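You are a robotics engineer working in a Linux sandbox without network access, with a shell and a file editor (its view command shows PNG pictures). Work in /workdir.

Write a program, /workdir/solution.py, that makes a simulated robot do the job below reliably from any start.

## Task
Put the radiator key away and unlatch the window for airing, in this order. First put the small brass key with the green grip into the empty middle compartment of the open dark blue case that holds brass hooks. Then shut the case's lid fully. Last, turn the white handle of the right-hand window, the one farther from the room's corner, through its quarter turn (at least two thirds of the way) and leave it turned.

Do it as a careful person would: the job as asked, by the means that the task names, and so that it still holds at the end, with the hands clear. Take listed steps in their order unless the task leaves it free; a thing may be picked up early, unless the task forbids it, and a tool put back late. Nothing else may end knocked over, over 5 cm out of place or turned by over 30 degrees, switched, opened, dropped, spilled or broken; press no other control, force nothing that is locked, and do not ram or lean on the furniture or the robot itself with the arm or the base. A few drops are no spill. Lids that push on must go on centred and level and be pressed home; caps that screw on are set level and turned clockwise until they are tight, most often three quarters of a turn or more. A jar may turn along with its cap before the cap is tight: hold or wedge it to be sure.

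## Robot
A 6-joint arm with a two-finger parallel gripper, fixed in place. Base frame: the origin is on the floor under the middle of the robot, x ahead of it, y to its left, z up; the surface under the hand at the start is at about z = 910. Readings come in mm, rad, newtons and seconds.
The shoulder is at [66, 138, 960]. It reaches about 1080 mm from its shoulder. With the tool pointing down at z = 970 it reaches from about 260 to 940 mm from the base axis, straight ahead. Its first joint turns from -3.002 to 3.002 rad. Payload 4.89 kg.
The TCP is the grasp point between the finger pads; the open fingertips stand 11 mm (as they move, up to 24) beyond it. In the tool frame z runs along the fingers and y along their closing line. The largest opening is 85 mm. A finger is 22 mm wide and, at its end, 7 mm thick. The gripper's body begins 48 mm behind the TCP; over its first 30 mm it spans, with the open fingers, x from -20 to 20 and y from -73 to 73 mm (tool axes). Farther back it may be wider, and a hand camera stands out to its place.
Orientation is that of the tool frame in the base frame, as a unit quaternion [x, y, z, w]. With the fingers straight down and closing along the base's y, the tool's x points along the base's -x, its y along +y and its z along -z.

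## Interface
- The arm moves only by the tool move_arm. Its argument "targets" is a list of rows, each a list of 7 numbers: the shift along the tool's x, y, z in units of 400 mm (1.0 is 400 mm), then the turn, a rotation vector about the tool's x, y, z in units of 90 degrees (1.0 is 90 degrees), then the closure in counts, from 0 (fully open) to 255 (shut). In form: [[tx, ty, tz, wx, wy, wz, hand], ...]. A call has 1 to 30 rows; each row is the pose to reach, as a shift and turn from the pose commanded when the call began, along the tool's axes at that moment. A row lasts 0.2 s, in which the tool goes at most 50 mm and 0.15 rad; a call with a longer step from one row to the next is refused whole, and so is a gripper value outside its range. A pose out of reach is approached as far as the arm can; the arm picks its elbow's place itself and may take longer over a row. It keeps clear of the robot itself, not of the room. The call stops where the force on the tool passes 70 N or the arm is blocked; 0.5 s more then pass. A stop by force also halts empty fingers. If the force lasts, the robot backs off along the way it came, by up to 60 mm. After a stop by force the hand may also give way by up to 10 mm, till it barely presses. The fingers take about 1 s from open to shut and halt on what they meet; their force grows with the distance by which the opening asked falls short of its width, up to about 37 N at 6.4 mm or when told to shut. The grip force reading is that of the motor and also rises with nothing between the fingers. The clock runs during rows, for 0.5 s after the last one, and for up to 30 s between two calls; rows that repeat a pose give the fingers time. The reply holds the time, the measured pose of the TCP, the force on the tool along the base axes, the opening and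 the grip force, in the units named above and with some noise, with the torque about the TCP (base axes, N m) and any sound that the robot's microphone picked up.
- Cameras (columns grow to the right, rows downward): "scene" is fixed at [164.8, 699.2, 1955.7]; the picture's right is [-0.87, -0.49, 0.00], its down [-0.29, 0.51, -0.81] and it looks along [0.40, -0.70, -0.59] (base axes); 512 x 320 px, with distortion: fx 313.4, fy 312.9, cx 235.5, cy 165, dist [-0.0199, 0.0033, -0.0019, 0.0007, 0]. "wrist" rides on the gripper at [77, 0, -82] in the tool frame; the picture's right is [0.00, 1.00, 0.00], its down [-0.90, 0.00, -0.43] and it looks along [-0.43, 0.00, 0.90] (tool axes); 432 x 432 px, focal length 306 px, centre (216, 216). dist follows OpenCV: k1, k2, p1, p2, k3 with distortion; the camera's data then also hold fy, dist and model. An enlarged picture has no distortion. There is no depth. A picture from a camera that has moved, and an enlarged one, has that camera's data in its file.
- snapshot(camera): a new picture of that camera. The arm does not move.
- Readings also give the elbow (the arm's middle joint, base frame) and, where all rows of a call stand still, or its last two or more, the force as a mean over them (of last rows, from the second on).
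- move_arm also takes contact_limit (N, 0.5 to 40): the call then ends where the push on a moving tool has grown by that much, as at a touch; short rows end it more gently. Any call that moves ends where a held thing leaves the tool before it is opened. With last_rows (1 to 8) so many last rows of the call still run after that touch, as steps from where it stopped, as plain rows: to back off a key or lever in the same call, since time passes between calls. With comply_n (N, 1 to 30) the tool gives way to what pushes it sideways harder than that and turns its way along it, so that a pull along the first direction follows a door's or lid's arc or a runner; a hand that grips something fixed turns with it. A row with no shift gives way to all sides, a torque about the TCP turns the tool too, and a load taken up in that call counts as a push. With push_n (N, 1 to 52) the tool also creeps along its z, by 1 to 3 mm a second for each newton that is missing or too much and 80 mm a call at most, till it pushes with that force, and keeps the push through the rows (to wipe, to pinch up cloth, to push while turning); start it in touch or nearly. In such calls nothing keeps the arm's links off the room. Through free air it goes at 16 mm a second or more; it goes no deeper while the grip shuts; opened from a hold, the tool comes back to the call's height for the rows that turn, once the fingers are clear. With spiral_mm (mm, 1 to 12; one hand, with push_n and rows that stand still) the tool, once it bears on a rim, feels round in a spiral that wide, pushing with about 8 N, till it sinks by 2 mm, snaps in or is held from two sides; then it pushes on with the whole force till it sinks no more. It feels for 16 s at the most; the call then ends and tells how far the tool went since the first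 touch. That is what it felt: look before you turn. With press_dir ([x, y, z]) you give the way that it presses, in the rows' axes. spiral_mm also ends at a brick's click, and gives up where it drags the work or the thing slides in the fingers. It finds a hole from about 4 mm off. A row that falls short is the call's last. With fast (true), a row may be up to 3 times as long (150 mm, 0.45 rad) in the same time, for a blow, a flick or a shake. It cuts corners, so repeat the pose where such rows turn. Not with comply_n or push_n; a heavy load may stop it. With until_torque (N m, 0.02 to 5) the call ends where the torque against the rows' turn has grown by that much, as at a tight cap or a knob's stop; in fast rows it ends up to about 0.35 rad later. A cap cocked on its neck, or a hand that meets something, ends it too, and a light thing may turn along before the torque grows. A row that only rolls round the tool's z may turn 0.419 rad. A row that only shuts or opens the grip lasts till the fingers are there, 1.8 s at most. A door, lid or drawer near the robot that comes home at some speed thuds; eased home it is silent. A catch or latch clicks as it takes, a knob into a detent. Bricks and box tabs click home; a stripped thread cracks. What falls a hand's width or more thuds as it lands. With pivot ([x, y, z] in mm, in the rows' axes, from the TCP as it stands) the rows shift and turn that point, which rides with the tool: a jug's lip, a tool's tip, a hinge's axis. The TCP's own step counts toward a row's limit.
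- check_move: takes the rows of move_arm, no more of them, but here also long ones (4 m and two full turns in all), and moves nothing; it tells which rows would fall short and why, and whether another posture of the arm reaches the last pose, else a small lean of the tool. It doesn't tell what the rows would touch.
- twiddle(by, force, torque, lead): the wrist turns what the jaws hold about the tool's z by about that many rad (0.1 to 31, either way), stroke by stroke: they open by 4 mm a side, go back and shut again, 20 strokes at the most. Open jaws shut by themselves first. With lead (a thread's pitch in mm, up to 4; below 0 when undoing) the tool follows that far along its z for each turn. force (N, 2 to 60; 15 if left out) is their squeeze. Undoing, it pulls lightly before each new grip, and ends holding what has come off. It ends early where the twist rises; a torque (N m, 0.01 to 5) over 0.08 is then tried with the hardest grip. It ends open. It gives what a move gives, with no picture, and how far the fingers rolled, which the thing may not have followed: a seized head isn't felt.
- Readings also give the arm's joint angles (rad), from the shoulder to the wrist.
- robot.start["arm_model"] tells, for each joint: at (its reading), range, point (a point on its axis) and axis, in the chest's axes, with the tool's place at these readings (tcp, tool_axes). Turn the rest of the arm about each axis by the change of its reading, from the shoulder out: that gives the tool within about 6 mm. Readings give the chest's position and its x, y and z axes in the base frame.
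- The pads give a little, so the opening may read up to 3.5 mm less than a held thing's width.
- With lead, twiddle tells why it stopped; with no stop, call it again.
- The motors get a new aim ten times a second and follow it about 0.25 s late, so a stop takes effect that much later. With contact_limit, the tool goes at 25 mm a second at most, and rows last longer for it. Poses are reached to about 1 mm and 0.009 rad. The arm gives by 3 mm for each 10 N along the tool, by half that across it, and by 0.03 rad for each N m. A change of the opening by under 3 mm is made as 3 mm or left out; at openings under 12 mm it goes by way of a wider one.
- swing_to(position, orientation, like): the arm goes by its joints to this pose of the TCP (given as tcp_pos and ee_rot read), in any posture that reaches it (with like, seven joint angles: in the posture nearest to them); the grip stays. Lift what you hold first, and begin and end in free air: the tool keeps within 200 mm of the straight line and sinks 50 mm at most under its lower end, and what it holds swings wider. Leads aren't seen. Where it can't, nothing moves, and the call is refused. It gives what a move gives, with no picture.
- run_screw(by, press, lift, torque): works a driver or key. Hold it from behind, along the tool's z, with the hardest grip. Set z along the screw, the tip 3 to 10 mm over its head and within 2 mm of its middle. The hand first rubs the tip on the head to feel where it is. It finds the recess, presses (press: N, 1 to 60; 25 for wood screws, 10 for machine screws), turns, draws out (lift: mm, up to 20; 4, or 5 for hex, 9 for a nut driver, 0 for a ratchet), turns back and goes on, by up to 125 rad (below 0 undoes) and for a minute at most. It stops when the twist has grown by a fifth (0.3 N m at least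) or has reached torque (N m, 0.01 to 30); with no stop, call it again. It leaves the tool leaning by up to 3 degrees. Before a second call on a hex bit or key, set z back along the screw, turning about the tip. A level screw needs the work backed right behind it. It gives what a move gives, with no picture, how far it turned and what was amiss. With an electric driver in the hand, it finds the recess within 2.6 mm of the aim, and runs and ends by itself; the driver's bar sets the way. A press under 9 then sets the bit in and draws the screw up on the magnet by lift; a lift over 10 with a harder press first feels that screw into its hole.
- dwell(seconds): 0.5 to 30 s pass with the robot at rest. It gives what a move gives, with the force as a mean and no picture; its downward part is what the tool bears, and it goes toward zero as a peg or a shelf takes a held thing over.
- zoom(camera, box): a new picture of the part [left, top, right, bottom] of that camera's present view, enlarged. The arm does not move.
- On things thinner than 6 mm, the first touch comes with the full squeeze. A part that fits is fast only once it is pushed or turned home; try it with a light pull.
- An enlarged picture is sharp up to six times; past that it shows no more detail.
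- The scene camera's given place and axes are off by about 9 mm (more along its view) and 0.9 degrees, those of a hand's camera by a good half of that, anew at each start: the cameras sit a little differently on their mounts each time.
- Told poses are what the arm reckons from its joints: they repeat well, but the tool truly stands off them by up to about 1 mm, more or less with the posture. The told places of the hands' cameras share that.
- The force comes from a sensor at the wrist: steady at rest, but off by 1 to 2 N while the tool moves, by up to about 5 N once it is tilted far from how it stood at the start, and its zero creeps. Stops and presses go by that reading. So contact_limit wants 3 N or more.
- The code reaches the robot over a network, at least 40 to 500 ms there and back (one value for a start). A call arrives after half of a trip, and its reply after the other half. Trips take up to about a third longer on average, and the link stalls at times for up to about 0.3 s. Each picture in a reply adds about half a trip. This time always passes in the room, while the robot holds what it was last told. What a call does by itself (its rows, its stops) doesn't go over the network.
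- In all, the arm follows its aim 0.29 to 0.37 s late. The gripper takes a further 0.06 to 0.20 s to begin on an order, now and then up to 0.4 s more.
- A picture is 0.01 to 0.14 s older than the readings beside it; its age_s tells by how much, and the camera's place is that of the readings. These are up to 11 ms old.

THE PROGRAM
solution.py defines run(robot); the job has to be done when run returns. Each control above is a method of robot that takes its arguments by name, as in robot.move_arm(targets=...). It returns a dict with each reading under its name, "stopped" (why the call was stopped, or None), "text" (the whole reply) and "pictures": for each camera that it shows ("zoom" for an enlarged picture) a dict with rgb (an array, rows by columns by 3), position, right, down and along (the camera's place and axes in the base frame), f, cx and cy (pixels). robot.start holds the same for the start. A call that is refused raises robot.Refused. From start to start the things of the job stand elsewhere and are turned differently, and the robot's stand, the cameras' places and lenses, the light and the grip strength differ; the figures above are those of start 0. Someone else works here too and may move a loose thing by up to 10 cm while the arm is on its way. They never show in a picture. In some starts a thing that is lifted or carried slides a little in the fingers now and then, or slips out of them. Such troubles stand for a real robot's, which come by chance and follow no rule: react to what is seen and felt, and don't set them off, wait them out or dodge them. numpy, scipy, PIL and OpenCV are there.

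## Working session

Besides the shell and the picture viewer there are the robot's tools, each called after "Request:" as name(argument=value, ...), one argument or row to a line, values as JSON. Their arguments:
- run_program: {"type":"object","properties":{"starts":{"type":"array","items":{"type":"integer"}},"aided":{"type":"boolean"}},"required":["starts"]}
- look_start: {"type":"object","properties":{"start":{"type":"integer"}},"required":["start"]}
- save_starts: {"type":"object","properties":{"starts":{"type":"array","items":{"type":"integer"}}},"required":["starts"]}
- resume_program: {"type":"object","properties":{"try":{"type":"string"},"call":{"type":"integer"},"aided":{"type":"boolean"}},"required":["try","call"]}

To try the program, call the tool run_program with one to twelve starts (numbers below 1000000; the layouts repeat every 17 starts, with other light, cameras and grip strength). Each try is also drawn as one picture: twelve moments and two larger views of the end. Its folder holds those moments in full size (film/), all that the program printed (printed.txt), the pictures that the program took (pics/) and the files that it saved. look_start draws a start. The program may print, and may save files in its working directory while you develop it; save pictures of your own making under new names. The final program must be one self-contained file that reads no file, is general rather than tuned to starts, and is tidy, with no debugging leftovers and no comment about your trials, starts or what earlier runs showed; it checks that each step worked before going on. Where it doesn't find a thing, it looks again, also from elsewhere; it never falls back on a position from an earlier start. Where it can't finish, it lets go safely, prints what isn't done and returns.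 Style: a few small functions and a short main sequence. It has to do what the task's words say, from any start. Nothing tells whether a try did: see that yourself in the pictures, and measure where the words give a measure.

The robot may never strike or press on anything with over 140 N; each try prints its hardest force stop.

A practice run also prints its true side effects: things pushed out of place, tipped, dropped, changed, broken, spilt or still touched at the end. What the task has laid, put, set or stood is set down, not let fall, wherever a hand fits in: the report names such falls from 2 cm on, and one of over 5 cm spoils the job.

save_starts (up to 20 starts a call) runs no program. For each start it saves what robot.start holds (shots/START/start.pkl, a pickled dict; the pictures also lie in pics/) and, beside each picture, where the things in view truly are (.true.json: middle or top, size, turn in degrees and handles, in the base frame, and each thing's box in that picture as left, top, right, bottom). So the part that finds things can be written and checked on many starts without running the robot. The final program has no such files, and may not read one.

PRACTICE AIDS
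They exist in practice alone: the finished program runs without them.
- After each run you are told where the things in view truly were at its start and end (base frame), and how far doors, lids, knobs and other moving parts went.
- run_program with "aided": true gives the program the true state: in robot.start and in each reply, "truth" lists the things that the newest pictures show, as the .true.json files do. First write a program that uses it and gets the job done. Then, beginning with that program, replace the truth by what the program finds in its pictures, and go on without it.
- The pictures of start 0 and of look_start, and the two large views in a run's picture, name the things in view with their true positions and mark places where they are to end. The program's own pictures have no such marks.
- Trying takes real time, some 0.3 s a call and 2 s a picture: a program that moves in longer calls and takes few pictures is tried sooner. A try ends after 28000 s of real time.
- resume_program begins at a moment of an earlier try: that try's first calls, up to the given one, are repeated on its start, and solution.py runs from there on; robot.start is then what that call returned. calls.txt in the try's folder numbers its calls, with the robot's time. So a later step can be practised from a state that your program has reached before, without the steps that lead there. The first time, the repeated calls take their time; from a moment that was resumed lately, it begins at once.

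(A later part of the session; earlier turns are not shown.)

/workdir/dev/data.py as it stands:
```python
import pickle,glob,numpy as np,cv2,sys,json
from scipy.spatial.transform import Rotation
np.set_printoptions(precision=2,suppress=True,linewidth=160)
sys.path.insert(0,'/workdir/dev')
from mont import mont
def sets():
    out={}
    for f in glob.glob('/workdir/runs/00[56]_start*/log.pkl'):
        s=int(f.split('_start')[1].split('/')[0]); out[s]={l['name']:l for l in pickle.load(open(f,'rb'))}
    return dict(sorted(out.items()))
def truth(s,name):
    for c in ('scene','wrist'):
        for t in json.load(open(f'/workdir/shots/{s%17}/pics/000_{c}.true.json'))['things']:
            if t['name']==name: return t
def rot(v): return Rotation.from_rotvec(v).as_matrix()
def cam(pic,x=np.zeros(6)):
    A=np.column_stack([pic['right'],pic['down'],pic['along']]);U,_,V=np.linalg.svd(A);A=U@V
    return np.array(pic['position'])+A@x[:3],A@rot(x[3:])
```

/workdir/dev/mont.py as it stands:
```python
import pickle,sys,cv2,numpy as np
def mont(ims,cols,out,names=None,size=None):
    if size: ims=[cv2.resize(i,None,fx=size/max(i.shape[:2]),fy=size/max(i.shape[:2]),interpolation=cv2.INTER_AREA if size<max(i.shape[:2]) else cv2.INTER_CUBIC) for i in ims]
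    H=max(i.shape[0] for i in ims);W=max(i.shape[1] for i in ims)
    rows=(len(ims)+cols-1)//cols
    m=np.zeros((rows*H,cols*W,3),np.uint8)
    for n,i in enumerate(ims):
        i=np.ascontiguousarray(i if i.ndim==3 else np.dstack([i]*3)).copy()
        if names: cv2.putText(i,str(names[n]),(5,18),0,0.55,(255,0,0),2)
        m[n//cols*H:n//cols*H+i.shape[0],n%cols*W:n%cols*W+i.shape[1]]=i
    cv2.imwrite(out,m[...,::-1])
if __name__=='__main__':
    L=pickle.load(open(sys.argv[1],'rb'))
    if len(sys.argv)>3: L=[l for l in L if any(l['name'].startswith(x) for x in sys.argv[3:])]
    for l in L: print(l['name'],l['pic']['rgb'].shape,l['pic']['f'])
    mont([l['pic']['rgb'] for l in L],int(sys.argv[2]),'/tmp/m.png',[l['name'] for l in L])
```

```bash
cd /workdir/dev; python3 - <<'E'
from data import *
ims=[];names=[]
for s in [35, 52, 69, 86, 103, 120, 137, 154, 171, 188, 205, 222, 239, 256, 273, 290, 307, 324, 341, 358,40, 57, 74, 91, 108, 125, 142, 159, 176, 193, 50, 67, 84, 101, 118, 135, 152, 169, 186, 203]:
    ims.append(pickle.load(open(f'../shots/{s}/start.pkl','rb'))['pictures']['wrist']['rgb']);names.append(s)
mont(ims,8,'/tmp/m.png',names,190)
E
```

```text
(no output)
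```

View /tmp/m.png

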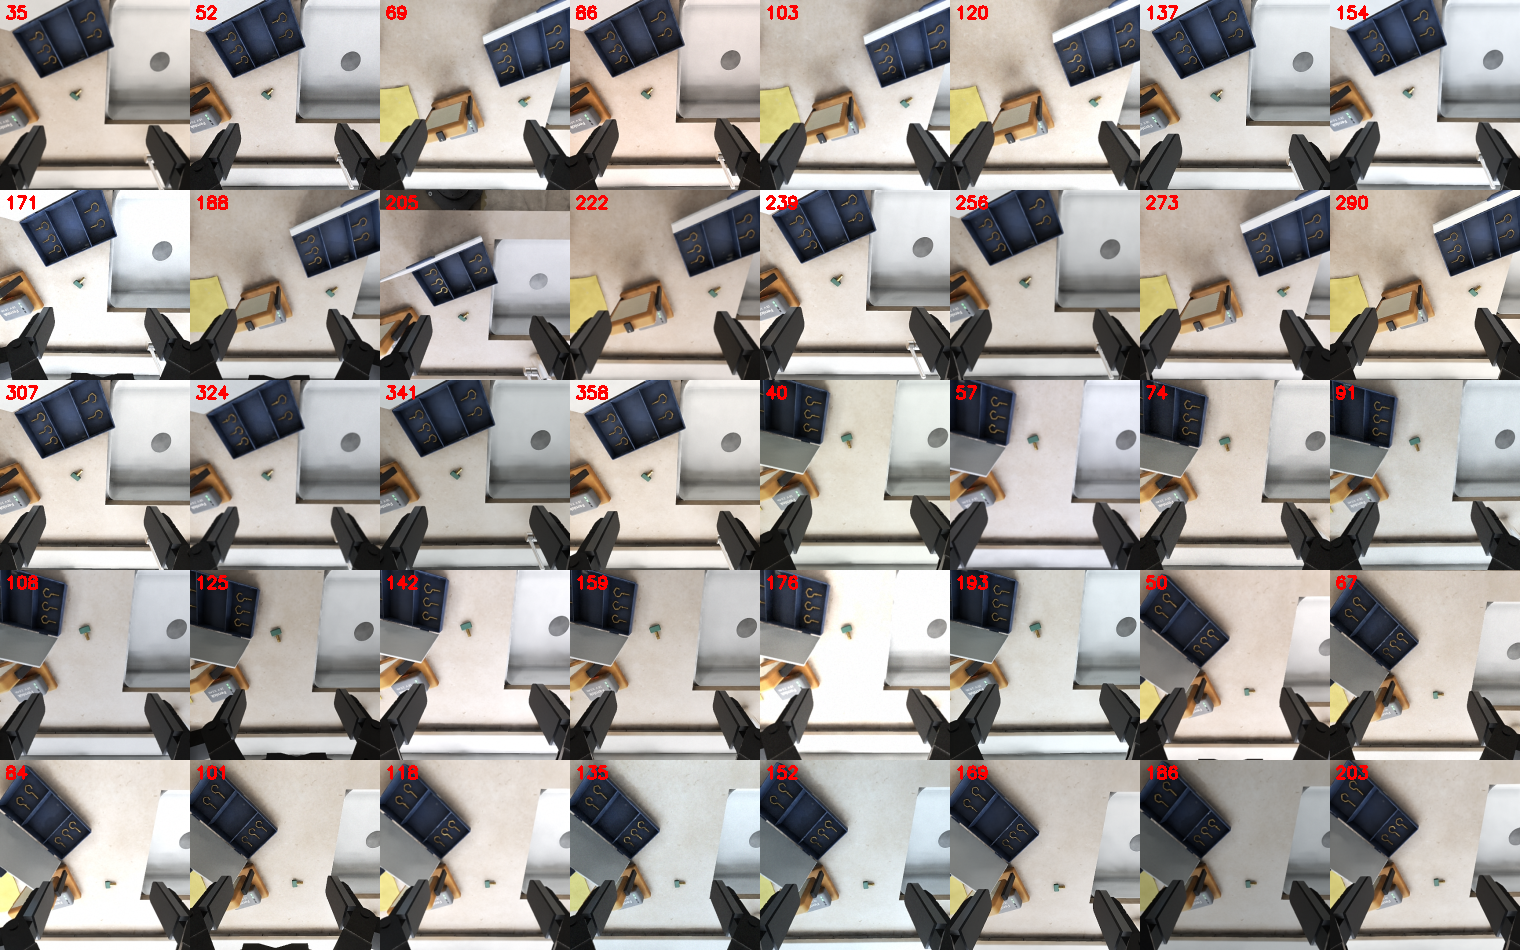

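```bash
cd /workdir/dev; cat > p1_head.py <<'E'
"""Put the radiator key into the hook case, shut the case and unlatch the right-hand window.

Lengths are in mm and angles in rad. A pose is [x, y, z, yaw, pitch, roll]: with all three angles
zero the fingers point down and the hand camera is on the robot's side.
"""
from itertools import product
from typing import NamedTuple

import cv2
import numpy as np
from scipy.optimize import least_squares, minimize
from scipy.spatial import cKDTree
from scipy.spatial.transform import Rotation

X, Y, Z = np.eye(3)
QUARTER = np.pi / 2
WORKTOP = 910.0


class Trouble(Exception):
    """A step cannot be finished."""


# ---------------------------------------------------------------- geometry

def turn(vector):
    return Rotation.from_rotvec(vector).as_matrix()


def tool_axes(pose):
    return turn(Z * pose[3]) @ turn(Y * (pose[4] + np.pi)) @ turn(Z * pose[5])


def wrap(angle):
    return (angle + np.pi) % (2 * np.pi) - np.pi


def block(xs, ys, zs, spacing):
    """Points that fill a box, given by its three ranges."""
    ticks = [np.linspace(a, b, 1 + int(np.ceil((b - a) / spacing))) for a, b in (xs, ys, zs)]
    return np.stack(np.meshgrid(*ticks), -1).reshape(-1, 3)


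def tip_length(gap):
    """How far the fingertips stand beyond the TCP: they swing forward as they shut."""
    return np.sqrt(57.1 ** 2 - (gap / 2 - 5) ** 2) - 32.7


def hand_balls(gap):
    """Balls [x, y, z, radius] in the tool frame that cover the fingers, the body and the camera."""
    tip, half = tip_length(gap), gap / 2
    chain = np.array([[7, half + 3.5, tip - 4, 4], [7, half + 4, tip - 13, 4.5], [5, half + 7, tip - 22, 7.5],
                      [5, half + 8, tip - 40, 9], [8, half + 13, tip - 54, 13], [6, 46 + gap / 8, -70, 16],
                      [5, 35, -90, 18]])
    finger = np.vstack([np.linspace(a, b, 3) for a, b in zip(chain, chain[1:])])
    fingers = [finger * [sx, sy, 1, 1] for sx, sy in product((1, -1), repeat=2)]
    body = np.linspace([0, 0, -95, 39], [0, 0, -260, 42], 9)
    camera = np.linspace([82, 0, -95, 30], [40, 0, -130, 22], 3)
    return np.vstack([*fingers, body, camera])


class Case(NamedTuple):
    """The hook case: middle of its foot, heading of its long side (hinge on the left), lid angle."""
    x: float
    y: float
    z: float
    yaw: float
    lid: float

    def to_base(self, points):
        return np.asarray(points) @ turn(Z * self.yaw).T + self[:3]

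    def to_own(self, points):
        return (np.asarray(points) - self[:3]) @ turn(Z * self.yaw)

    def on_lid(self, points):
        """Points given as [along the hinge, away from the hinge, above the lid], in the base frame."""
        return self.to_base(np.asarray(points) * [1, -1, 1] @ turn(-X * self.lid).T + [0, 67, 38])

    def points(self):
        """Points on the walls, the dividers and the lid."""
        walls = [block((-110, 110), (v, v), (5, 35), 4) for v in (-63.5, 63.5)]
        walls += [block((u, u), (-65, 65), (5, 35), 4) for u in (-108.5, -36.5, 36.5, 108.5)]
        lid = [block((-110, 110), (0, 135), (0, 0), 5), block((-25, 25), (135, 154), (0, 0), 5)]
        return np.vstack([self.to_base(np.vstack(walls)), self.on_lid(np.vstack(lid))])


class Key(NamedTuple):
    """The radiator key: middle of its green grip and heading of its stem."""
    place: np.ndarray
    yaw: float


E
cat > p2_see.py <<'E'
# ---------------------------------------------------------------- seeing

class View:
    """A hand camera picture, with the camera's corrected place and masks of the colours that matter."""

    def __init__(self, picture, gap, shift=(0, 0, 0), white=(200, 200, 200)):
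        self.axes = np.column_stack([picture["right"], picture["down"], picture["along"]])
        self.place = picture["position"] + self.axes @ shift
        self.f, self.centre = picture["f"], np.array([picture["cx"], picture["cy"]]) - 0.5
        self.rgb = cv2.GaussianBlur(picture["rgb"].astype(np.float32), (0, 0), 0.7) / np.float32(white)
        self.grey = self.rgb.mean(2)
        r, g, b = np.moveaxis(self.rgb, 2, 0)
        self.open = ~finger_mask(self, gap, shift)
        self.blue = ((b - r) / (b + r + 0.1) > 0.17) & (b - g > 0.8 * (g - r)) & self.open
        self.green = ((g - r) / (g + r + 0.1) > 0.10) & (g - b > -0.4 * (g - r)) & (b - r > 0.3 * (g - r))
        self.brass = ((r - b) / (r + b + 0.1) > 0.17) & (r >= g * 0.97)
        self.orange = self.brass & ((r - g) / (r + g + 0.1) > 0.08) & self.open

    def pixels(self, points):
        """Pixel places and depths of points in the base frame."""
        local = (points - self.place) @ self.axes
        return self.centre + self.f * local[..., :2] / np.maximum(local[..., 2:], 1), local[..., 2]

    def on_level(self, pixels, z):
        """Where the rays through these pixels meet the level z."""
        flat = (np.asarray(pixels) - self.centre) / self.f
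        rays = flat @ self.axes[:, :2].T + self.axes[:, 2]
        return self.place + rays * (z - self.place[2]) / np.minimum(rays[..., 2:], -1e-3)

    def sample(self, layer, points):
        """A layer of this picture read at a grid of points; 0 outside the picture."""
        where = self.pixels(points)[0].astype(np.float32)
        return cv2.remap(layer.astype(np.float32), where[..., 0], where[..., 1], cv2.INTER_LINEAR)


CAMERA_PLACE = np.array([77, 0, -81])
CAMERA_AXES = np.array([[0, 1, 0], [-0.9026, 0, -0.4305], [-0.4305, 0, 0.9026]]).T


def finger_mask(view, gap, shift):
    mask = np.zeros(view.grey.shape, np.uint8)
    for *place, radius in hand_balls(gap):
        x, y, depth = (place - CAMERA_PLACE) @ CAMERA_AXES - shift
        if place[2] > -80:
            middle = view.centre + view.f * np.array([x, y]) / depth
            cv2.circle(mask, middle.astype(int).tolist(), int(view.f * (radius + 2) / depth), 1, -1)
    return mask > 0


def calibrate(pictures):
    """The camera's shift on its mount, from where the open fingertips show, and the worktop's colour."""
    stack = np.array([cv2.GaussianBlur(p["rgb"], (0, 0), 0.7) for p in pictures])
    level = stack.mean(3)
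    white = np.median(stack[(level > 0.6 * np.median(level)) & (stack.max(3) < 250)], axis=0)
    bright = stack.max((0, 3))
    dark = cv2.morphologyEx(np.uint8(bright < 0.6 * np.median(bright)), cv2.MORPH_OPEN, np.ones((3, 3)))
    dark[:240], dark[:, 200:232] = 0, 0
    labels = cv2.connectedComponents(dark)[1]
    seen = []
    for edge, inner in ((labels[400:, :60], np.max), (labels[400:, -60:], np.min)):
        rows, columns = np.nonzero(labels == np.bincount(edge[edge > 0], minlength=1).argmax())
        seen += [rows.min(), inner(columns[rows < rows.min() + 70]) + (inner is np.max)]
    marks = np.array([[9, -46, 11], [-10, -42.6, 8], [9, 46, 11], [-10, 42.6, 8]])

    def misfit(shift):
        local = (marks - CAMERA_PLACE) @ CAMERA_AXES - shift
        return pictures[0]["cx"] + pictures[0]["f"] * local[range(4), [1, 0, 1, 0]] / local[:, 2] - seen

    fit = least_squares(misfit, np.zeros(3))
    plausible = np.abs(fit.fun).max() < 5 and np.linalg.norm(fit.x) < 25
    return (fit.x if plausible else None), white


BODY = block((-110, 110), (-65, 65), (0, 36), 37)
LID = block((-110, 110), (3, 135), (0, 0), 37)
TAB = block((-25, 25), (134, 153), (-2, 2), 60)


def paint(mask, view, points, value):
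    where, depth = view.pixels(points)
    if (depth > 10).sum() > 2:
        cv2.fillConvexPoly(mask, cv2.convexHull(np.int32(where[depth > 10] * 8)), value, shift=3)


def case_outline(view, case):
    """The pixels that would be blue if the case stood so."""
    mask = np.zeros(view.grey.shape, np.uint8)
    paint(mask, view, case.to_base(BODY), 1)
    hinge, above = case.on_lid([[0, 0, 0], [0, 0, 1]])
    if (view.place - hinge) @ (above - hinge) > 0:
        paint(mask, view, case.on_lid(LID), 0)
    paint(mask, view, case.on_lid(TAB), 1)
    return mask


def case_evidence(view):
    """Per pixel: 1 speaks for the case, -1 against it, 0 where a finger or its contents may hide it."""
    neutral = ~view.open | view.brass | view.green
    return np.select([view.blue, neutral, view.grey < 0.3], [1, 0, -0.2], -1).astype(np.float32)


def fit_case(views, guesses, free=(0, 1, 3, 4)):
    """Refine the best of the guesses; returns the case and the share of the blue that it explains."""
    evidence = [case_evidence(view) for view in views]

    def score(case):
        return sum(float(cv2.sumElems(layer * case_outline(view, case))[0]) for view, layer in zip(views, evidence))

    def refine(case):
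        steps = np.diag([8, 8, 4, 0.08, 0.08])[list(free)]
        simplex = np.vstack([np.zeros(len(free)), np.eye(len(free))])
        for _ in range(2):
            case = max((case._replace(lid=lid) for lid in np.radians(np.arange(0, 117, 4))), key=score)
            best = minimize(lambda k: -score(Case(*(case + k @ steps))), simplex[0], method="Nelder-Mead",
                            options={"initial_simplex": simplex, "xatol": 0.03, "fatol": 5, "maxfev": 150})
            case = Case(*(case + best.x @ steps))
        return case

    first = max(guesses, key=score)
    case = max((refine(first), refine(first._replace(yaw=first.yaw + np.pi))), key=score)
    drawn = sum((case_outline(view, case) * np.abs(layer)).sum() for view, layer in zip(views, evidence))
    return case, score(case) / max(drawn, 1000)


def find_case(views):
    """The case, from the biggest dark blue patch in pictures taken from high up; None if it isn't there."""
    patches = []
    for view in views:
        _, _, stats, middles = cv2.connectedComponentsWithStats(np.uint8(view.blue))
        patches += [(area, view.on_level(middle, WORKTOP + 20)) for area, middle in zip(stats[1:, 4], middles[1:])]
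    patches = [patch for patch in patches if patch[0] > 500 and patch[1][0] > 200]
    if not patches:
        return None
    x, y, _ = max(patches, key=lambda patch: patch[0])[1]
    guesses = [Case(x + dx, y + dy, WORKTOP, yaw, 1.7)
               for dx, dy, yaw in product((-35, 0, 35), (-35, 0, 35), np.radians(np.arange(0, 360, 15)))]
    case, quality = fit_case(views, guesses, free=range(5))
    return case if quality > 0.8 else None


def find_key(view, level):
    """The key in one picture, lying on the given level: a green block of its size with brass beside it."""
    count, labels, stats, middles = cv2.connectedComponentsWithStats(np.uint8(view.green))
    best, found = 0, None
    for label in range(1, count):
        left, top, width, height, area = stats[label]
        if area < 25 or min(left, top) < 1 or max(left + width, top + height) >= len(labels):
            continue
        place = view.on_level(middles[label], level + 5)
        grid = place + block((-40, 40), (-40, 40), (0, 0), 1).reshape(81, 81, 3)
        grip = grid[view.sample(labels == label, grid) > 0.5][:, :2]
        if not 300 < len(grip) < 1100:
            continue
        across = np.linalg.eigh(np.cov(grip.T))[1][:, 0]
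        for yaw in np.arctan2(across[1], across[0]) + np.array([0, np.pi]):
            own = (grid - place) @ turn(Z * yaw)
            stem = (np.abs(own[..., 0] - 21) < 10) & (np.abs(own[..., 1]) < 6)
            merit = (0.1 + view.sample(view.brass, grid)[stem].mean()) * min(len(grip), 550)
            if merit > best:
                best, found = merit, Key(np.r_[grip.mean(0), level + 5], yaw)
    return found


def find_obstacles(views):
    """Points that the orange work light may fill: those that show inside its outline in every view."""
    grid = block((250, 850), (-500, 500), (WORKTOP + 5, WORKTOP + 185), 10).reshape(101, -1, 3)
    inside, outside = 0, 0
    for view in views:
        joined = cv2.morphologyEx(np.uint8(view.orange), cv2.MORPH_OPEN, np.ones((3, 3)))
        joined = cv2.morphologyEx(joined, cv2.MORPH_CLOSE, np.ones((21, 21)))
        outline = np.zeros_like(joined)
        for contour in cv2.findContours(joined, cv2.RETR_EXTERNAL, cv2.CHAIN_APPROX_SIMPLE)[0]:
            if cv2.contourArea(contour) > 600:
                cv2.fillConvexPoly(outline, cv2.convexHull(contour), 1)
        outline = cv2.dilate(outline, np.ones((5, 5))) > 0
        inside = inside + (view.sample(outline, grid) > 0.5)
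        outside = outside + (view.sample(~outline & view.open, grid) > 0.5)
    return grid[(inside >= 2) & (outside == 0)]


E
cat > t_see.py <<'E'
from data import *
import time
exec(open('p1_head.py').read()+open('p2_see.py').read())
D=sets();C=pickle.load(open('cal.pkl','rb'));ims=[]
def cerr(c,s):
    t=truth(s,'hook case');return np.array([c.x-t['centre'][0],c.y-t['centre'][1],c.z-910,np.degrees(wrap(c.yaw-np.radians(t['yaw']))),np.degrees(c.lid)-truth(s,'hook case lid')['now']]).round(1)
def kerr(k,s):
    if k is None: return None
    t=truth(s,'radiator key');y=np.radians(t['yaw']);return np.r_[k.place[:2]-t['centre'][:2]+11.6*np.array([np.cos(y),np.sin(y)]),np.degrees(wrap(k.yaw-y))].round(0).astype(int).tolist()
if __name__=='__main__':
  for s,L in D.items():
    t0=time.time()
    sh,wh=calibrate([L[n]['pic'] for n in('start','sA','sB','sC')])
    V={n:View(l['pic'],85,sh,wh) for n,l in L.items()}
    S=[V[n] for n in('sA','sB','sC')]
    c=find_case(S);t1=time.time()-t0
    c2,q=fit_case([V['over']],[c]);ob=find_obstacles(S+[V['start']])
    print(s,(sh-C[s][:3]).round(1),cerr(c,s),cerr(c2,s),round(q,2),[kerr(find_key(V[n],910),s) for n in('sA','sB','sC','key')],len(ob),round(t1,1))
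    v=V['sC'];im=L['sC']['pic']['rgb'].copy();im[v.blue]=(0,0,255);im[v.green]=(0,255,0);im[v.orange]=(255,100,0);im[~v.open]//=2
    cv2.drawContours(im,cv2.findContours(case_outline(v,c),cv2.RETR_LIST,1)[0],-1,(255,0,0),1);ims.append(im)
  mont(ims,6,'/tmp/m.png',list(D),256)
E
python3 t_see.py
```

```text
Traceback (most recent call last):
  File "/workdir/dev/t_see.py", line 17, in <module>
    c2,q=fit_case([V['over']],[c]);ob=find_obstacles(S+[V['start']])
         ~~~~~~~~^^^^^^^^^^^^^^^^^
  File "<string>", line 212, in fit_case
  File "<string>", line 200, in score
  File "<string>", line 200, in <genexpr>
  File "<string>", line 181, in case_outline
AttributeError: 'NoneType' object has no attribute 'to_base'
```

View /tmp/m.png

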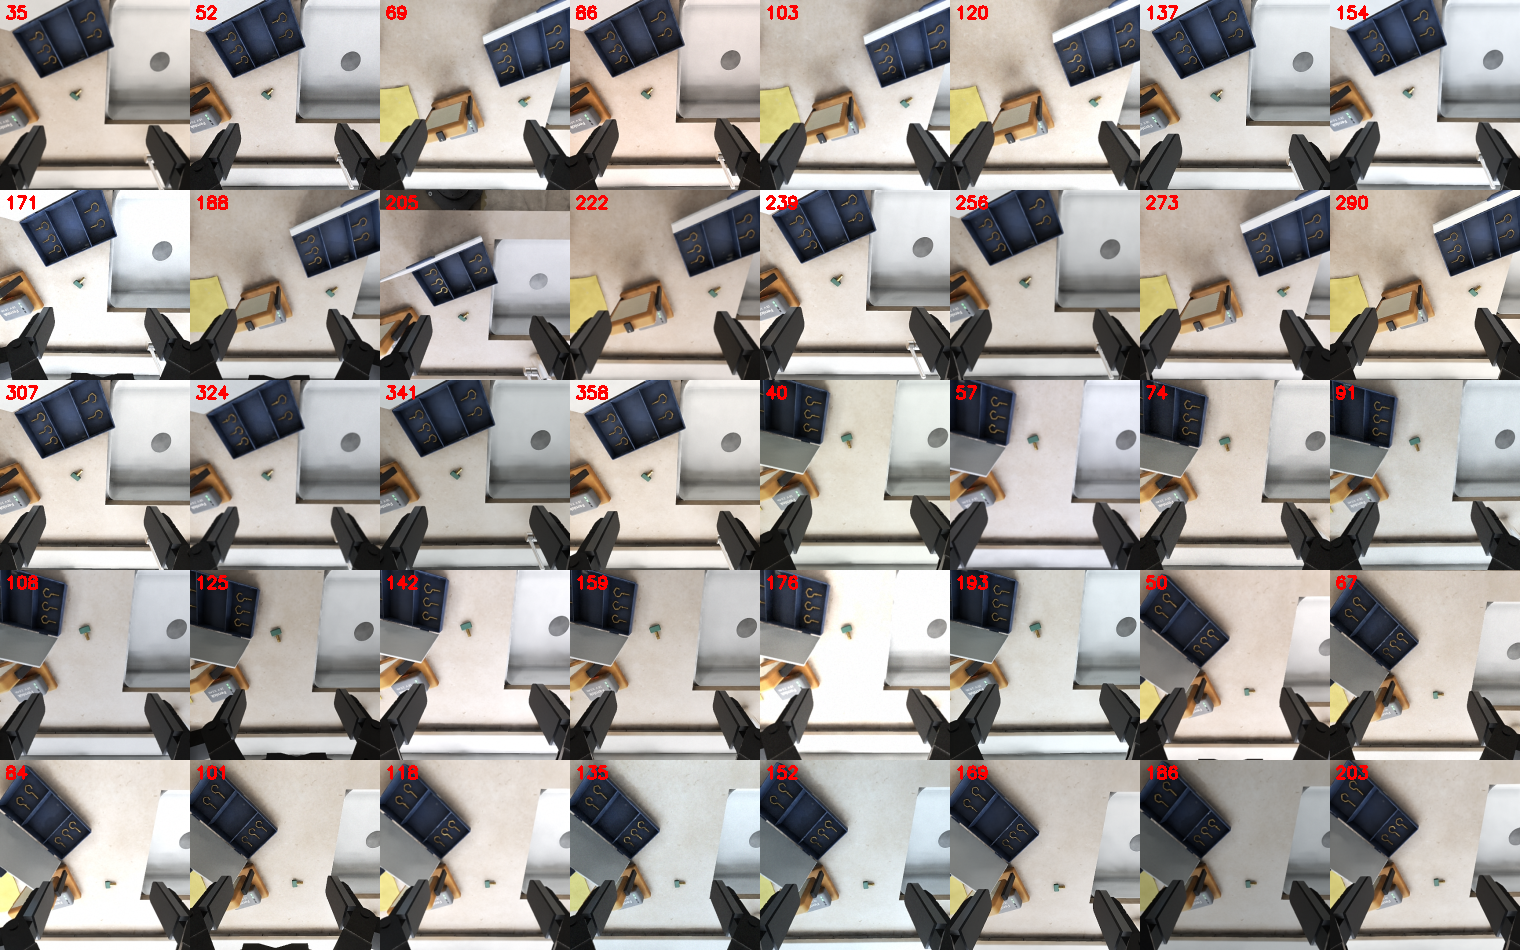

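```bash
cd /workdir/dev; sed -i 's/return case if quality > 0.8 else None/return case if quality > QMIN else None/' p2_see.py; sed -i 's/^D=sets()/QMIN=0;D=sets()/' t_see.py; python3 t_see.py
```

```text
0 [ 0.3 -0.2 -1.2] [-2.6  3.7 -7.6 -0.5 -1.1] [ 0.3  2.4 -7.6 -0.5  0.6] 0.85 [[-2, 4, 0], None, [-1, 4, 1], [0, 2, 0]] 2081 1.7
1 [ 0.4 -0.3 -0. ] [-1.4 -5.5 -8.3  0.2 -0.8] [-3.8 -2.  -8.3  0.1  2.1] 0.87 [[0, -7, -1], [-1, -7, 1], [-1, -5, -1], [-3, -2, 1]] 2037 2.0
2 [-0.4  0.9  0.8] [ 0.2 -5.6 -9.2  0.  -1.7] [ 1.9 -2.8 -9.2 -0.1  1.3] 0.86 [[3, -6, 2], [5, -7, 4], [4, -5, 1], [0, -3, 1]] 1821 1.4
3 [-0.1 -0.7 -0.8] [-1.  -1.9 -7.3 -0.8 -0.7] [ 0.1 -0.4 -7.3 -0.2  1.8] 0.85 [[2, 0, 1], [3, 0, -3], [1, 0, 1], [0, 0, 0]] 2186 1.4
4 [ 0.2 -0.  -1. ] [-3.9  9.3 -1.4  0.2 -0.3] [-0.7 -1.2 -1.4  0.5  1.3] 0.57 [[-5, 4, 2], [-4, 6, 4], [-3, 4, 1], [1, 4, 0]] 1800 1.4
5 [ 0.  -0.2  0.2] [-2.9  2.6 -4.   0.4 -1.6] [-0.4  1.3 -4.   0.5 -0.6] 0.82 [[1, 2, -1], [1, 3, 2], [0, 2, -1], [-1, 1, -1]] 2031 1.5
23 [-0.2  0.3 -0.1] [ 1.  -3.4 -7.6 -0.4  0.8] [-0.  -0.4 -7.6 -0.2  1.2] 0.77 [[2, -2, 1], [2, -1, -5], [2, -1, -1], [1, -1, 0]] 1919 1.4
24 [-0.3  0.4  0.2] [-5.9  5.9 -7.   0.1 -1.7] [-3.2  3.8 -7.   0.7 -0.9] 0.86 [[-4, 7, 0], [-2, 7, 2], [-2, 5, 0], [-1, 3, 0]] 2010 1.4
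25 [ 0.3  0.1 -0. ] [-1.3  0.4 -9.3 -0.8  0. ] [-0.4  1.5 -9.3 -0.1  3.5] 0.87 [[0, 1, 2], None, [2, 1, -1], [0, 1, -1]] 1937 1.5
26 [ 0.1  0.4 -0.9] [-5.4  1.7 -2.9 -0.5 -1. ] [-3.1  0.6 -2.9 -0.2 34.6] 0.87 [[-3, 1, 1], None, [-3, 2, 3], [-1, 1, -1]] 2196 1.4
27 [-1.1 -0.3 -1.4] [ -2.3  -7.9   1.   -0.  -20. ] [-0.8  0.8  1.  -0.1 -1.1] 0.66 [[-5, -4, -2], [-5, -3, 0], [-5, -2, 1], [-3, -2, 0]] 1908 1.5
28 [-0.8  0.9  0.1] [-3.2 -1.9 -5.7  0.6 -1. ] [-1.  -0.5 -5.7  1.   2.1] 0.85 [[-1, 3, 3], [-3, 3, 0], [-1, 3, 0], [-1, 0, 2]] 2128 1.3
29 [ 1.7  0.6 -0.9] [-4.5  7.5 -1.8 -0.4 -2.8] [-0.3  4.5 -1.8  0.1 -0.5] 0.78 [[-4, 5, -5], [0, 6, -1], [-2, 5, -1], [0, 2, -1]] 1969 1.5
30 [-0.3  0.   0.2] [-1.7 -0.2 -9.6 -0.4  0.2] [-0.6 -0.4 -9.6 -0.3  3.5] 0.9 [[0, 1, -1], None, [1, 2, 0], [-1, 1, 0]] 2064 1.5
31 [0.1 0.5 0.2] [  5.3  -2.6  -7.6  -0.5 -14.7] [ 2.1 -1.8 -7.6 -0.3 21.3] 0.86 [[5, -1, 0], [7, 0, -1], [6, -1, -1], [3, 1, -2]] 2332 1.6
32 [0.3 0.5 0.3] [ 1.3 -5.  -9.4  0.9  0.9] [ 0.8 -1.6 -9.4  0.2  3.2] 0.9 [[3, 2, -1], [4, 2, 0], [4, 2, -1], [1, 0, -2]] 2086 1.3
33 [-0.1 -0.1 -0.5] [-3.6 -0.1 -4.9  0.4 -0.4] [-1.2 -1.8 -4.9 -0.   8.2] 0.85 [[-5, 1, -1], [-6, 2, -1], [-4, 2, 1], [-1, -1, -2]] 1785 1.4
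```

```bash
cd /workdir/dev; cat > v_see.py <<'E'
from t_see import *
ims=[];nm=[]
for s,n in((4,'sA'),(4,'sC'),(4,'over'),(26,'over'),(27,'sB'),(27,'sC'),(27,'over'),(31,'over')):
    L=D[s];sh,wh=calibrate([L[n]['pic'] for n in('start','sA','sB','sC')]);v=View(L[n]['pic'],85,sh,wh)
    t=truth(s,'hook case');c=Case(*t['centre'][:2],910,np.radians(t['yaw']),np.radians(truth(s,'hook case lid')['now']))
    im=(255*(L[n]['pic']['rgb']/255)**.7).astype(np.uint8);im[v.blue]=(0,0,255);im[v.green]=(0,255,0);im[v.orange]=(255,100,0);im[~v.open]//=2
    cv2.drawContours(im,cv2.findContours(case_outline(v,c),cv2.RETR_LIST,1)[0],-1,(255,0,0),1);ims.append(im);nm.append(f'{s}{n}')
mont(ims,4,'/tmp/m.png',nm,380)
E
python3 v_see.py
```

```text
(no output)
```

View /tmp/m.png

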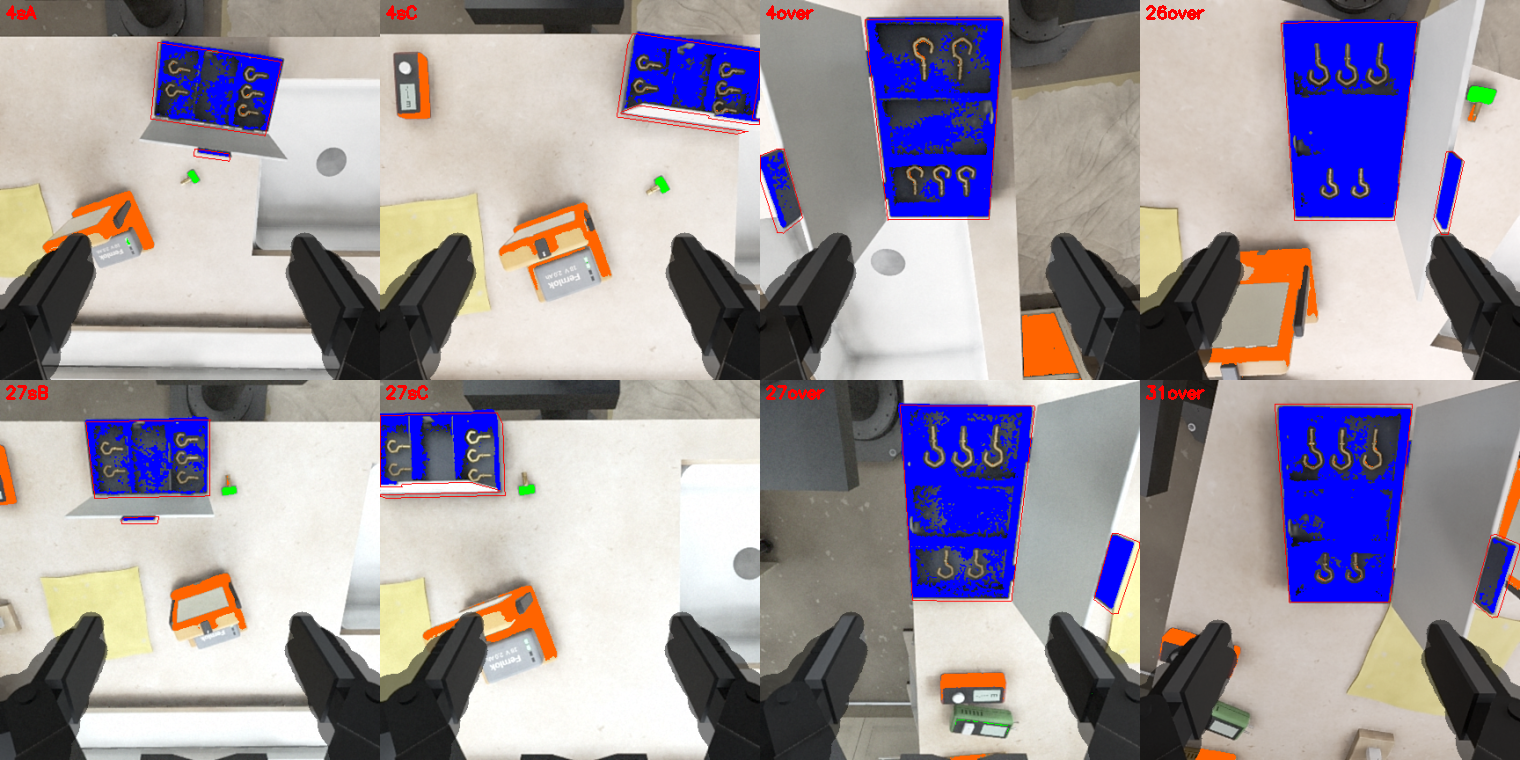

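```bash
cd /workdir/dev; cat > s_see.py <<'E'
from t_see import *
R={k:[] for k in('body','tab','lid','other')}
for s,L in D.items():
    sh,wh=calibrate([L[n]['pic'] for n in('start','sA','sB','sC')]);wh=wh*[0.965,1,1.04]
    t=truth(s,'hook case');c=Case(*t['centre'][:2],910,np.radians(t['yaw']),np.radians(truth(s,'hook case lid')['now']))
    for n in('sA','sB','sC','over','over2'):
        v=View(L[n]['pic'],85,sh,wh);m={}
        for k,P in(('body',c.to_base(BODY)),('tab',c.on_lid(TAB)),('lid',c.on_lid(LID))):
            m[k]=np.zeros((432,432),np.uint8);paint(m[k],v,P,1)
        any_=cv2.dilate(m['body']|m['tab']|m['lid'],np.ones((15,15)))
        m['body']&=1-m['lid'];m['lid']&=1-m['tab'];m['lid']&=1-case_outline(v,c);m['other']=1-any_
        for k in m:
            e=(cv2.erode(m[k],np.ones((9,9)))>0)&v.open&~cv2.dilate(np.uint8(v.brass),np.ones((5,5))).astype(bool)
            R[k].append(v.rgb[e][::7])
for k in R:
    a=np.vstack(R[k]);g=a.mean(1);d=a[:,2]-a[:,0]
    print(k)
    for lo,hi in((0,.08),(.08,.14),(.14,.22),(.22,.35),(.35,.5),(.5,.8),(.8,2)):
        e=(g>lo)&(g<=hi)
        if e.sum()>30: print('  ',lo,hi,e.sum(),np.percentile(d[e],[1,5,50,95,99]).round(3).tolist())
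E
python3 s_see.py
```

```text
body
   0 0.08 5705 [0.013, 0.02, 0.041, 0.063, 0.074]
   0.08 0.14 26450 [0.024, 0.035, 0.059, 0.092, 0.107]
   0.14 0.22 55278 [0.019, 0.05, 0.08, 0.129, 0.147]
   0.22 0.35 58785 [-0.025, 0.072, 0.129, 0.183, 0.212]
   0.35 0.5 12653 [-0.133, -0.033, 0.184, 0.26, 0.289]
   0.5 0.8 1565 [-0.209, -0.172, 0.236, 0.305, 0.325]
   0.8 2 52 [-0.284, -0.264, 0.054, 0.169, 0.186]
tab
   0.14 0.22 584 [0.05, 0.052, 0.07, 0.099, 0.11]
   0.22 0.35 2012 [0.071, 0.077, 0.121, 0.179, 0.191]
   0.35 0.5 2005 [0.021, 0.146, 0.184, 0.252, 0.266]
   0.5 0.8 1281 [0.036, 0.114, 0.269, 0.422, 0.435]
   0.8 2 54 [-0.074, -0.063, 0.086, 0.302, 0.353]
lid
   0.22 0.35 62 [-0.048, -0.041, -0.012, 0.008, 0.047]
   0.35 0.5 1257 [-0.008, -0.004, 0.007, 0.021, 0.025]
   0.5 0.8 39835 [-0.024, -0.011, 0.014, 0.042, 0.052]
   0.8 2 70102 [0.002, 0.015, 0.037, 0.064, 0.086]
other
   0 0.08 4686 [-0.025, -0.02, -0.011, 0.004, 0.014]
   0.08 0.14 21315 [-0.04, -0.027, -0.01, 0.014, 0.019]
   0.14 0.22 23634 [-0.058, -0.046, -0.002, 0.019, 0.026]
   0.22 0.35 62084 [-0.09, -0.082, -0.06, 0.025, 0.033]
   0.35 0.5 70508 [-0.133, -0.102, -0.077, 0.012, 0.036]
   0.5 0.8 187428 [-0.185, -0.147, -0.091, 0.034, 0.068]
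   0.8 2 1000171 [-0.139, -0.115, -0.059, 0.049, 0.087]
```

```bash
cd /workdir/dev; python3 - <<'E'
s=open('p2_see.py').read()
head='''# ---------------------------------------------------------------- seeing

CAMERA_PLACE = np.array([77, 0, -81])
CAMERA_AXES = np.array([[0, 1, 0], [-0.9026, 0, -0.4305], [-0.4305, 0, 0.9026]]).T


class Camera:
    """The hand camera of one picture; mount is its shift (mm) and tilt (mrad) from the told place."""

    def __init__(self, picture, mount):
        told = np.column_stack([picture["right"], picture["down"], picture["along"]])
        self.place = picture["position"] + told @ mount[:3]
        self.axes = told @ turn([mount[3] / 1000, mount[4] / 1000, 0])
        self.tool = told @ CAMERA_AXES.T
        self.tcp = picture["position"] - self.tool @ CAMERA_PLACE
        self.f, self.centre = picture["f"], np.array([picture["cx"], picture["cy"]]) - 0.5

    def pixels(self, points):
        """Pixel places and depths of points in the base frame."""
        local = (points - self.place) @ self.axes
        return self.centre + self.f * local[..., :2] / np.maximum(local[..., 2:], 1), local[..., 2]

    def on_level(self, pixel, z):
        """Where the ray through a pixel meets the level z."""
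        ray = self.axes @ [*(pixel - self.centre) / self.f, 1]
        return self.place + ray * (z - self.place[2]) / min(ray[2], -1e-3)

    def sample(self, layer, points):
        """A layer of the picture read at a grid of points; 0 outside the picture."""
        where = self.pixels(points)[0].astype(np.float32)
        return cv2.remap(layer.astype(np.float32), where[..., 0], where[..., 1], cv2.INTER_LINEAR)


class View(Camera):
    """A picture with masks of what the fingers leave open and of the colours that matter."""

    def __init__(self, picture, gap, mount, white):
        super().__init__(picture, mount)
        hidden = np.zeros(picture["rgb"].shape[:2], np.uint8)
        balls = hand_balls(gap)
        balls = balls[balls[:, 2] > -80]
        for middle, depth, radius in zip(*self.pixels(self.tcp + balls[:, :3] @ self.tool.T), balls[:, 3]):
            cv2.circle(hidden, middle.astype(int).tolist(), int(self.f * (radius + 2) / depth), 1, -1)
        rgb = cv2.GaussianBlur(picture["rgb"].astype(np.float32), (0, 0), 0.7) / np.float32(white)
        r, g, b = np.moveaxis(rgb, 2, 0)
        self.open, self.grey = hidden == 0, rgb.mean(2)
        self.blue = (b - r > 0.012 + 0.12 * self.grey) & (b - g > 0.7 * (g - r)) & self.open
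        self.green = (g - r > 0.1 * (g + r + 0.1)) & (b - g < 0.3 * (g - r)) & (b - r > 0.3 * (g - r))
        self.brass = (r - b > 0.2 * (r + b + 0.1)) & (r >= g)
        self.orange = self.brass & (r - g > 0.085 * (r + g + 0.1)) & self.open


def white_level(pictures):
    """What a neutral grey as bright as the pale beige worktop reads in these pictures."""
    stack = np.array([picture["rgb"] for picture in pictures])
    level = stack.mean(3)
    return np.median(stack[(level > 0.6 * np.median(level)) & (stack.max(3) < 250)], axis=0) * [0.965, 1, 1.04]


def fingertip_marks(pictures):
    """Top row and innermost column of each open finger: the dark shapes that all pictures share."""
    bright = np.max([cv2.GaussianBlur(picture["rgb"], (0, 0), 0.7) for picture in pictures], axis=(0, 3))
    dark = cv2.morphologyEx(np.uint8(bright < 0.6 * np.median(bright)), cv2.MORPH_OPEN, np.ones((3, 3)))
    dark[:240], dark[:, 200:232] = 0, 0
    labels = cv2.connectedComponents(dark)[1]
    marks = []
    for corner, side in ((labels[400:, :60], 1), (labels[400:, -60:], -1)):
        rows, columns = np.nonzero(labels == np.bincount(corner[corner > 0], minlength=1).argmax())
        marks += [rows.min() - 0.5, side * ((side * columns[rows < rows.min() + 70]).max() + 0.5)]
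    return np.array(marks)


def calibrate(pictures, white):
    """The camera's mount, or None. The fingertips give its shift. The last two pictures, taken
    from one place with the hand turned, give its tilt: they must agree about the worktop."""
    marks = fingertip_marks(pictures)
    tips = np.array([[9, -46, 11], [-10, -42.6, 8], [9, 46, 11], [-10, 42.6, 8]])

    def finger_misfit(mount):
        camera = Camera(pictures[0], mount)
        return camera.pixels(camera.tcp + tips @ camera.tool.T)[0][range(4), [1, 0, 1, 0]] - marks

    mount = least_squares(lambda m: np.r_[finger_misfit(m), m[3:]], np.zeros(5)).x
    if np.abs(finger_misfit(mount)).max() > 5 or np.linalg.norm(mount) > 30:
        return None
    views = [View(picture, 85, mount, white) for picture in pictures[-2:]]
    below = np.r_[views[0].place[:2], WORKTOP]
    grid = below + block((-200, 200), (-200, 200), (0, 0), 2).reshape(201, 201, 3)
    shared = np.prod([view.sample(view.open, grid) > 0.99 for view in views], axis=0)
    fade = np.minimum(cv2.distanceTransform(np.pad(np.uint8(shared), 1), cv2.DIST_L2, 3)[1:-1, 1:-1] / 12, 1)
    edges = [view.sample(np.hypot(*np.gradient(view.grey)), grid) * fade for view in views]
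    slip = 2 * np.array([*cv2.phaseCorrelate(*edges)[0], 0])
    if np.linalg.norm(slip) > 25:
        return mount
    pair = [views[0].pixels(below)[0], views[1].pixels(below + slip)[0]]

    def misfit(m):
        first, second = (Camera(picture, m).on_level(pixel, WORKTOP) for picture, pixel in zip(pictures[-2:], pair))
        return np.r_[finger_misfit(m), first - second, m[3:] / 10]

    return least_squares(misfit, mount).x


'''
s=head+s[s.index('BODY = block'):]
s=s.replace('''        for _ in range(2):
            case = max((case._replace(lid=lid) for lid in np.radians(np.arange(0, 117, 4))), key=score)
''','''        for _ in range(2):
            swung = [case._replace(lid=lid) for lid in np.radians(np.arange(0, 117, 3))]
            case = max([case, *swung], key=lambda other: score(other) - 100 * abs(other.lid - case.lid))
''')
open('p2_see.py','w').write(s)
t=open('t_see.py').read()
t=t.replace("sh,wh=calibrate([L[n]['pic'] for n in('start','sA','sB','sC')])","sh,wh=cal(L)").replace("if __name__","def cal(L):\n    P=[L[n]['pic'] for n in('start','sA','sB','sC','sC')];wh=white_level(P);return calibrate(P,wh),wh\nif __name__").replace("(sh-C[s][:3]).round(1),","").replace("[V['over']]","[V['over2']]").replace("[kerr(find_key(V[n],910),s) for n in('sA','sB','sC','key')],","")
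open('t_see.py','w').write(t)
E
cat > p3_handle.py <<'E'
# Edges of the window handle as seen from the room, from its pivot: [right, down] to [right, down].
BAR_EDGES = [(-8, -10, -8, 97), (8, -10, 8, 97), (-6, -13, 6, -13), (-6, 100, 6, 100)]
SPUR_EDGES = [(-34, -8, -13, -8), (-34, 8, -13, 8), (-36, -6, -36, 6)]
SPUR_DEPTH = 14


def edge_layers(view):
    """Where the picture has edges that run across it and along it, however faint."""
    slopes = np.abs(np.gradient(np.log(view.grey + 0.1)))
    return [cv2.GaussianBlur(np.minimum(slope / 0.04, 1) * view.open, (0, 0), 0.7) for slope in slopes]


def edge_response(layer, edges, across, step):
    """For each place of the pivot, how much more edge lies on the given edges than beside them."""
    total = 0
    for edge in edges:
        if (edge[1] == edge[3]) == across:
            left, top, right, bottom = np.array(edge) / step
            line = cv2.blur(layer, (int(right - left) | 1, int(bottom - top) | 1))
            aside = np.array([0, 1] if across else [1, 0]) * 5 / step
            on, before, after = (
                cv2.warpAffine(line, np.c_[np.eye(2), -np.array([left + right, top + bottom]) / 2 - side * aside],
                               layer.shape[::-1]) for side in (0, -1, 1))
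            total = total + on - (before + after) / 2
    return total


def match_handle(views, middle, reach, step, angle=0):
    """The best place for the handle's pivot within reach (x, y, z) of middle, and how well it fits.
    The window faces the robot; the handle is turned by angle and lies upright in the views."""
    half = np.array(reach[1:]) + 110
    flat = block((-half[0], half[0]), (-half[1], half[1]), (0, 0), step)
    flat = flat.reshape(len(np.unique(flat[:, 1])), -1, 3)
    sheet = middle + flat @ np.array([-Y, -Z, X]) @ turn(-X * angle).T
    allowed = (np.abs(flat[..., :2]) <= reach[1:]).all(2)
    layers = [edge_layers(view) for view in views]
    best = (-np.inf, None)
    for depth in np.arange(-reach[0], reach[0] + 1, 2 * step):
        fit = 0
        for view, (across, along) in zip(views, layers):
            for edges, behind in ((BAR_EDGES, 0), (SPUR_EDGES, SPUR_DEPTH)):
                plane = sheet + X * (depth + behind)
                fit = fit + edge_response(view.sample(across, plane), edges, True, step)
                fit = fit + edge_response(view.sample(along, plane), edges, False, step)
        fit = np.where(allowed, fit / len(views) / 7, -np.inf)
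        if fit.max() > best[0]:
            best = (fit.max(), sheet[np.unravel_index(fit.argmax(), fit.shape)] + X * depth)
    return best


E
cat > t_h.py <<'E'
from t_see import *
exec(open('p3_handle.py').read())
for s,L in D.items():
    sh,wh=cal(L);V={n:View(L[n]['pic'],85,sh,wh) for n in('wA','wB','wC','wD','wE')}
    P=np.array(truth(s,'second window handle')['pivot'])-[18,0,0]
    t0=time.time();q,p=match_handle([V['wA'],V['wB']],np.array([1000,80,1450]),(120,300,150),2);t1=time.time()-t0
    q0,p0=match_handle([V['wA'],V['wB']],P+[0,0,-170],(120,300,130),2);q1,p1=match_handle([V['wA'],V['wB']],P+[0,0,170],(120,300,130),2)
    t0=time.time();q2,p2=match_handle([V['wC'],V['wD'],V['wE']],p,(24,16,16),1)
    print(s,round(q,2),(p-P).round(0),'rival',round(q0,2),round(q1,2),round(t1,1),'|',round(q2,2),(p2-P).round(1),round(time.time()-t0,1))
E
python3 t_see.py; python3 t_h.py
```

```text
0 [-2.2  2.8 -3.8 -0.4 -0.7] [-0.8  2.2 -3.8 -0.4 -0.4] 0.88 2145 3.2
1 [-1.4 -4.  -5.2  0.1 -0.8] [-3.1 -1.7 -5.2 -0.2 -0.4] 0.86 2167 2.4
2 [ 0.7 -4.7 -3.9 -0.3 -1.1] [ 1.8 -3.5 -3.9  0.2 -1. ] 0.85 2048 1.9
3 [-0.4 -2.2 -4.6 -1.  -0.7] [ 0.6 -1.3 -4.6 -0.8 -0.1] 0.86 2397 2.3
4 [-4.3  8.3 -1.2  0.1  0.2] [-1.1 -2.7 -1.2  0.2 -0.1] 0.85 1975 1.9
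5 [-1.3  2.2 -2.5  0.5 -1.2] [-0.5  1.5 -2.5  0.5 -0.6] 0.84 2134 1.9
23 [ 0.4 -2.5 -6.1  0.   0.8] [-0.3 -0.9 -6.1 -0.2  1.5] 0.9 2079 2.8
24 [-5.9  5.5 -3.5 -0.3 -1.3] [-4.3  3.8 -3.5  0.5 -1.7] 0.87 2122 2.8
25 [-1.8 -0.8 -3.  -0.1 -0.6] [ 0.3  0.3 -3.  -0.3 -0.7] 0.86 2223 2.8
26 [-4.8  1.2 -2.1 -0.5 -0.8] [-3.8  0.4 -2.1 -0.3 -0.4] 0.87 2442 2.5
27 [-4.8 -5.7 -0.7  0.5  0.5] [-2.3  1.3 -0.7 -0.4 -0.4] 0.83 1963 2.3
28 [-2.3 -0.5  0.4  0.4 -1. ] [-1.9  0.   0.4  0.6 -1. ] 0.84 2214 3.4
29 [-5.   3.3 -2.8 -0.6 -1. ] [-1.5  3.4 -2.8 -0.2 -1. ] 0.85 2047 2.9
30 [-2.5 -2.6 -6.1 -1.  -0.6] [-1.4 -1.7 -6.1 -0.5  0.7] 0.86 2497 2.9
31 [ 3.7 -3.2 -6.8 -0.7  0.1] [ 1.8 -2.7 -6.8 -0.4  1.8] 0.9 2564 4.9
32 [ 0.9 -3.5 -4.1 -0.1  0.1] [ 0.2 -1.3 -4.1 -0.1 -0.1] 0.89 2248 2.0
33 [-4.6  0.3 -3.5  0.1  0.3] [-1.6 -2.3 -3.5 -0.   0.8] 0.86 1971 3.1
0 0.35 [ 0.  2. -1.] rival 0.19 0.29 6.0 | 0.47 [-2.  2. -1.] 3.2
1 0.31 [-8.  0. -1.] rival 0.21 0.26 8.1 | 0.51 [-2.  0. -1.] 3.2
2 0.27 [ 0. -2.  3.] rival 0.19 0.22 9.6 | 0.5 [-2.  0.  1.] 2.8
3 0.3 [-8.  0.  1.] rival 0.18 0.2 7.5 | 0.46 [-2.  1.  1.] 3.2
4 0.31 [-4.  4. -3.] rival 0.19 0.21 7.3 | 0.47 [-4.  3. -1.] 3.1
5 0.33 [0. 2. 1.] rival 0.17 0.22 7.1 | 0.47 [-2.  2.  0.] 2.9
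23 0.32 [-4.  0.  1.] rival 0.18 0.22 8.0 | 0.45 [-4.  1.  0.] 3.3
24 0.29 [-4.  6. -5.] rival 0.17 0.19 7.2 | 0.4 [-2.  3. -3.] 2.7
25 0.25 [0. 0. 1.] rival 0.2 0.21 6.7 | 0.48 [-2.  2.  1.] 1.9
26 0.3 [-4.  2. -3.] rival 0.2 0.21 4.7 | 0.51 [-2.  2. -1.] 1.9
27 0.31 [-4.  0. -3.] rival 0.19 0.24 5.6 | 0.48 [-2.  1. -1.] 1.9
28 0.34 [-4.  4. -3.] rival 0.22 0.24 5.2 | 0.44 [-2.  2. -2.] 2.0
29 0.26 [ 0.  2. -3.] rival 0.17 0.2 6.2 | 0.47 [-2.  3. -1.] 2.5
30 0.29 [-4.  0. -1.] rival 0.19 0.19 6.1 | 0.49 [-2.  1. -1.] 1.8
31 0.32 [-4.  0.  3.] rival 0.18 0.2 4.3 | 0.52 [-2.  1.  1.] 2.5
32 0.36 [-4.  2.  1.] rival 0.19 0.24 6.4 | 0.5 [-2.  2.  0.] 2.4
33 0.32 [-6.  2. -3.] rival 0.18 0.21 5.7 | 0.46 [-4.  2. -1.] 2.0
```

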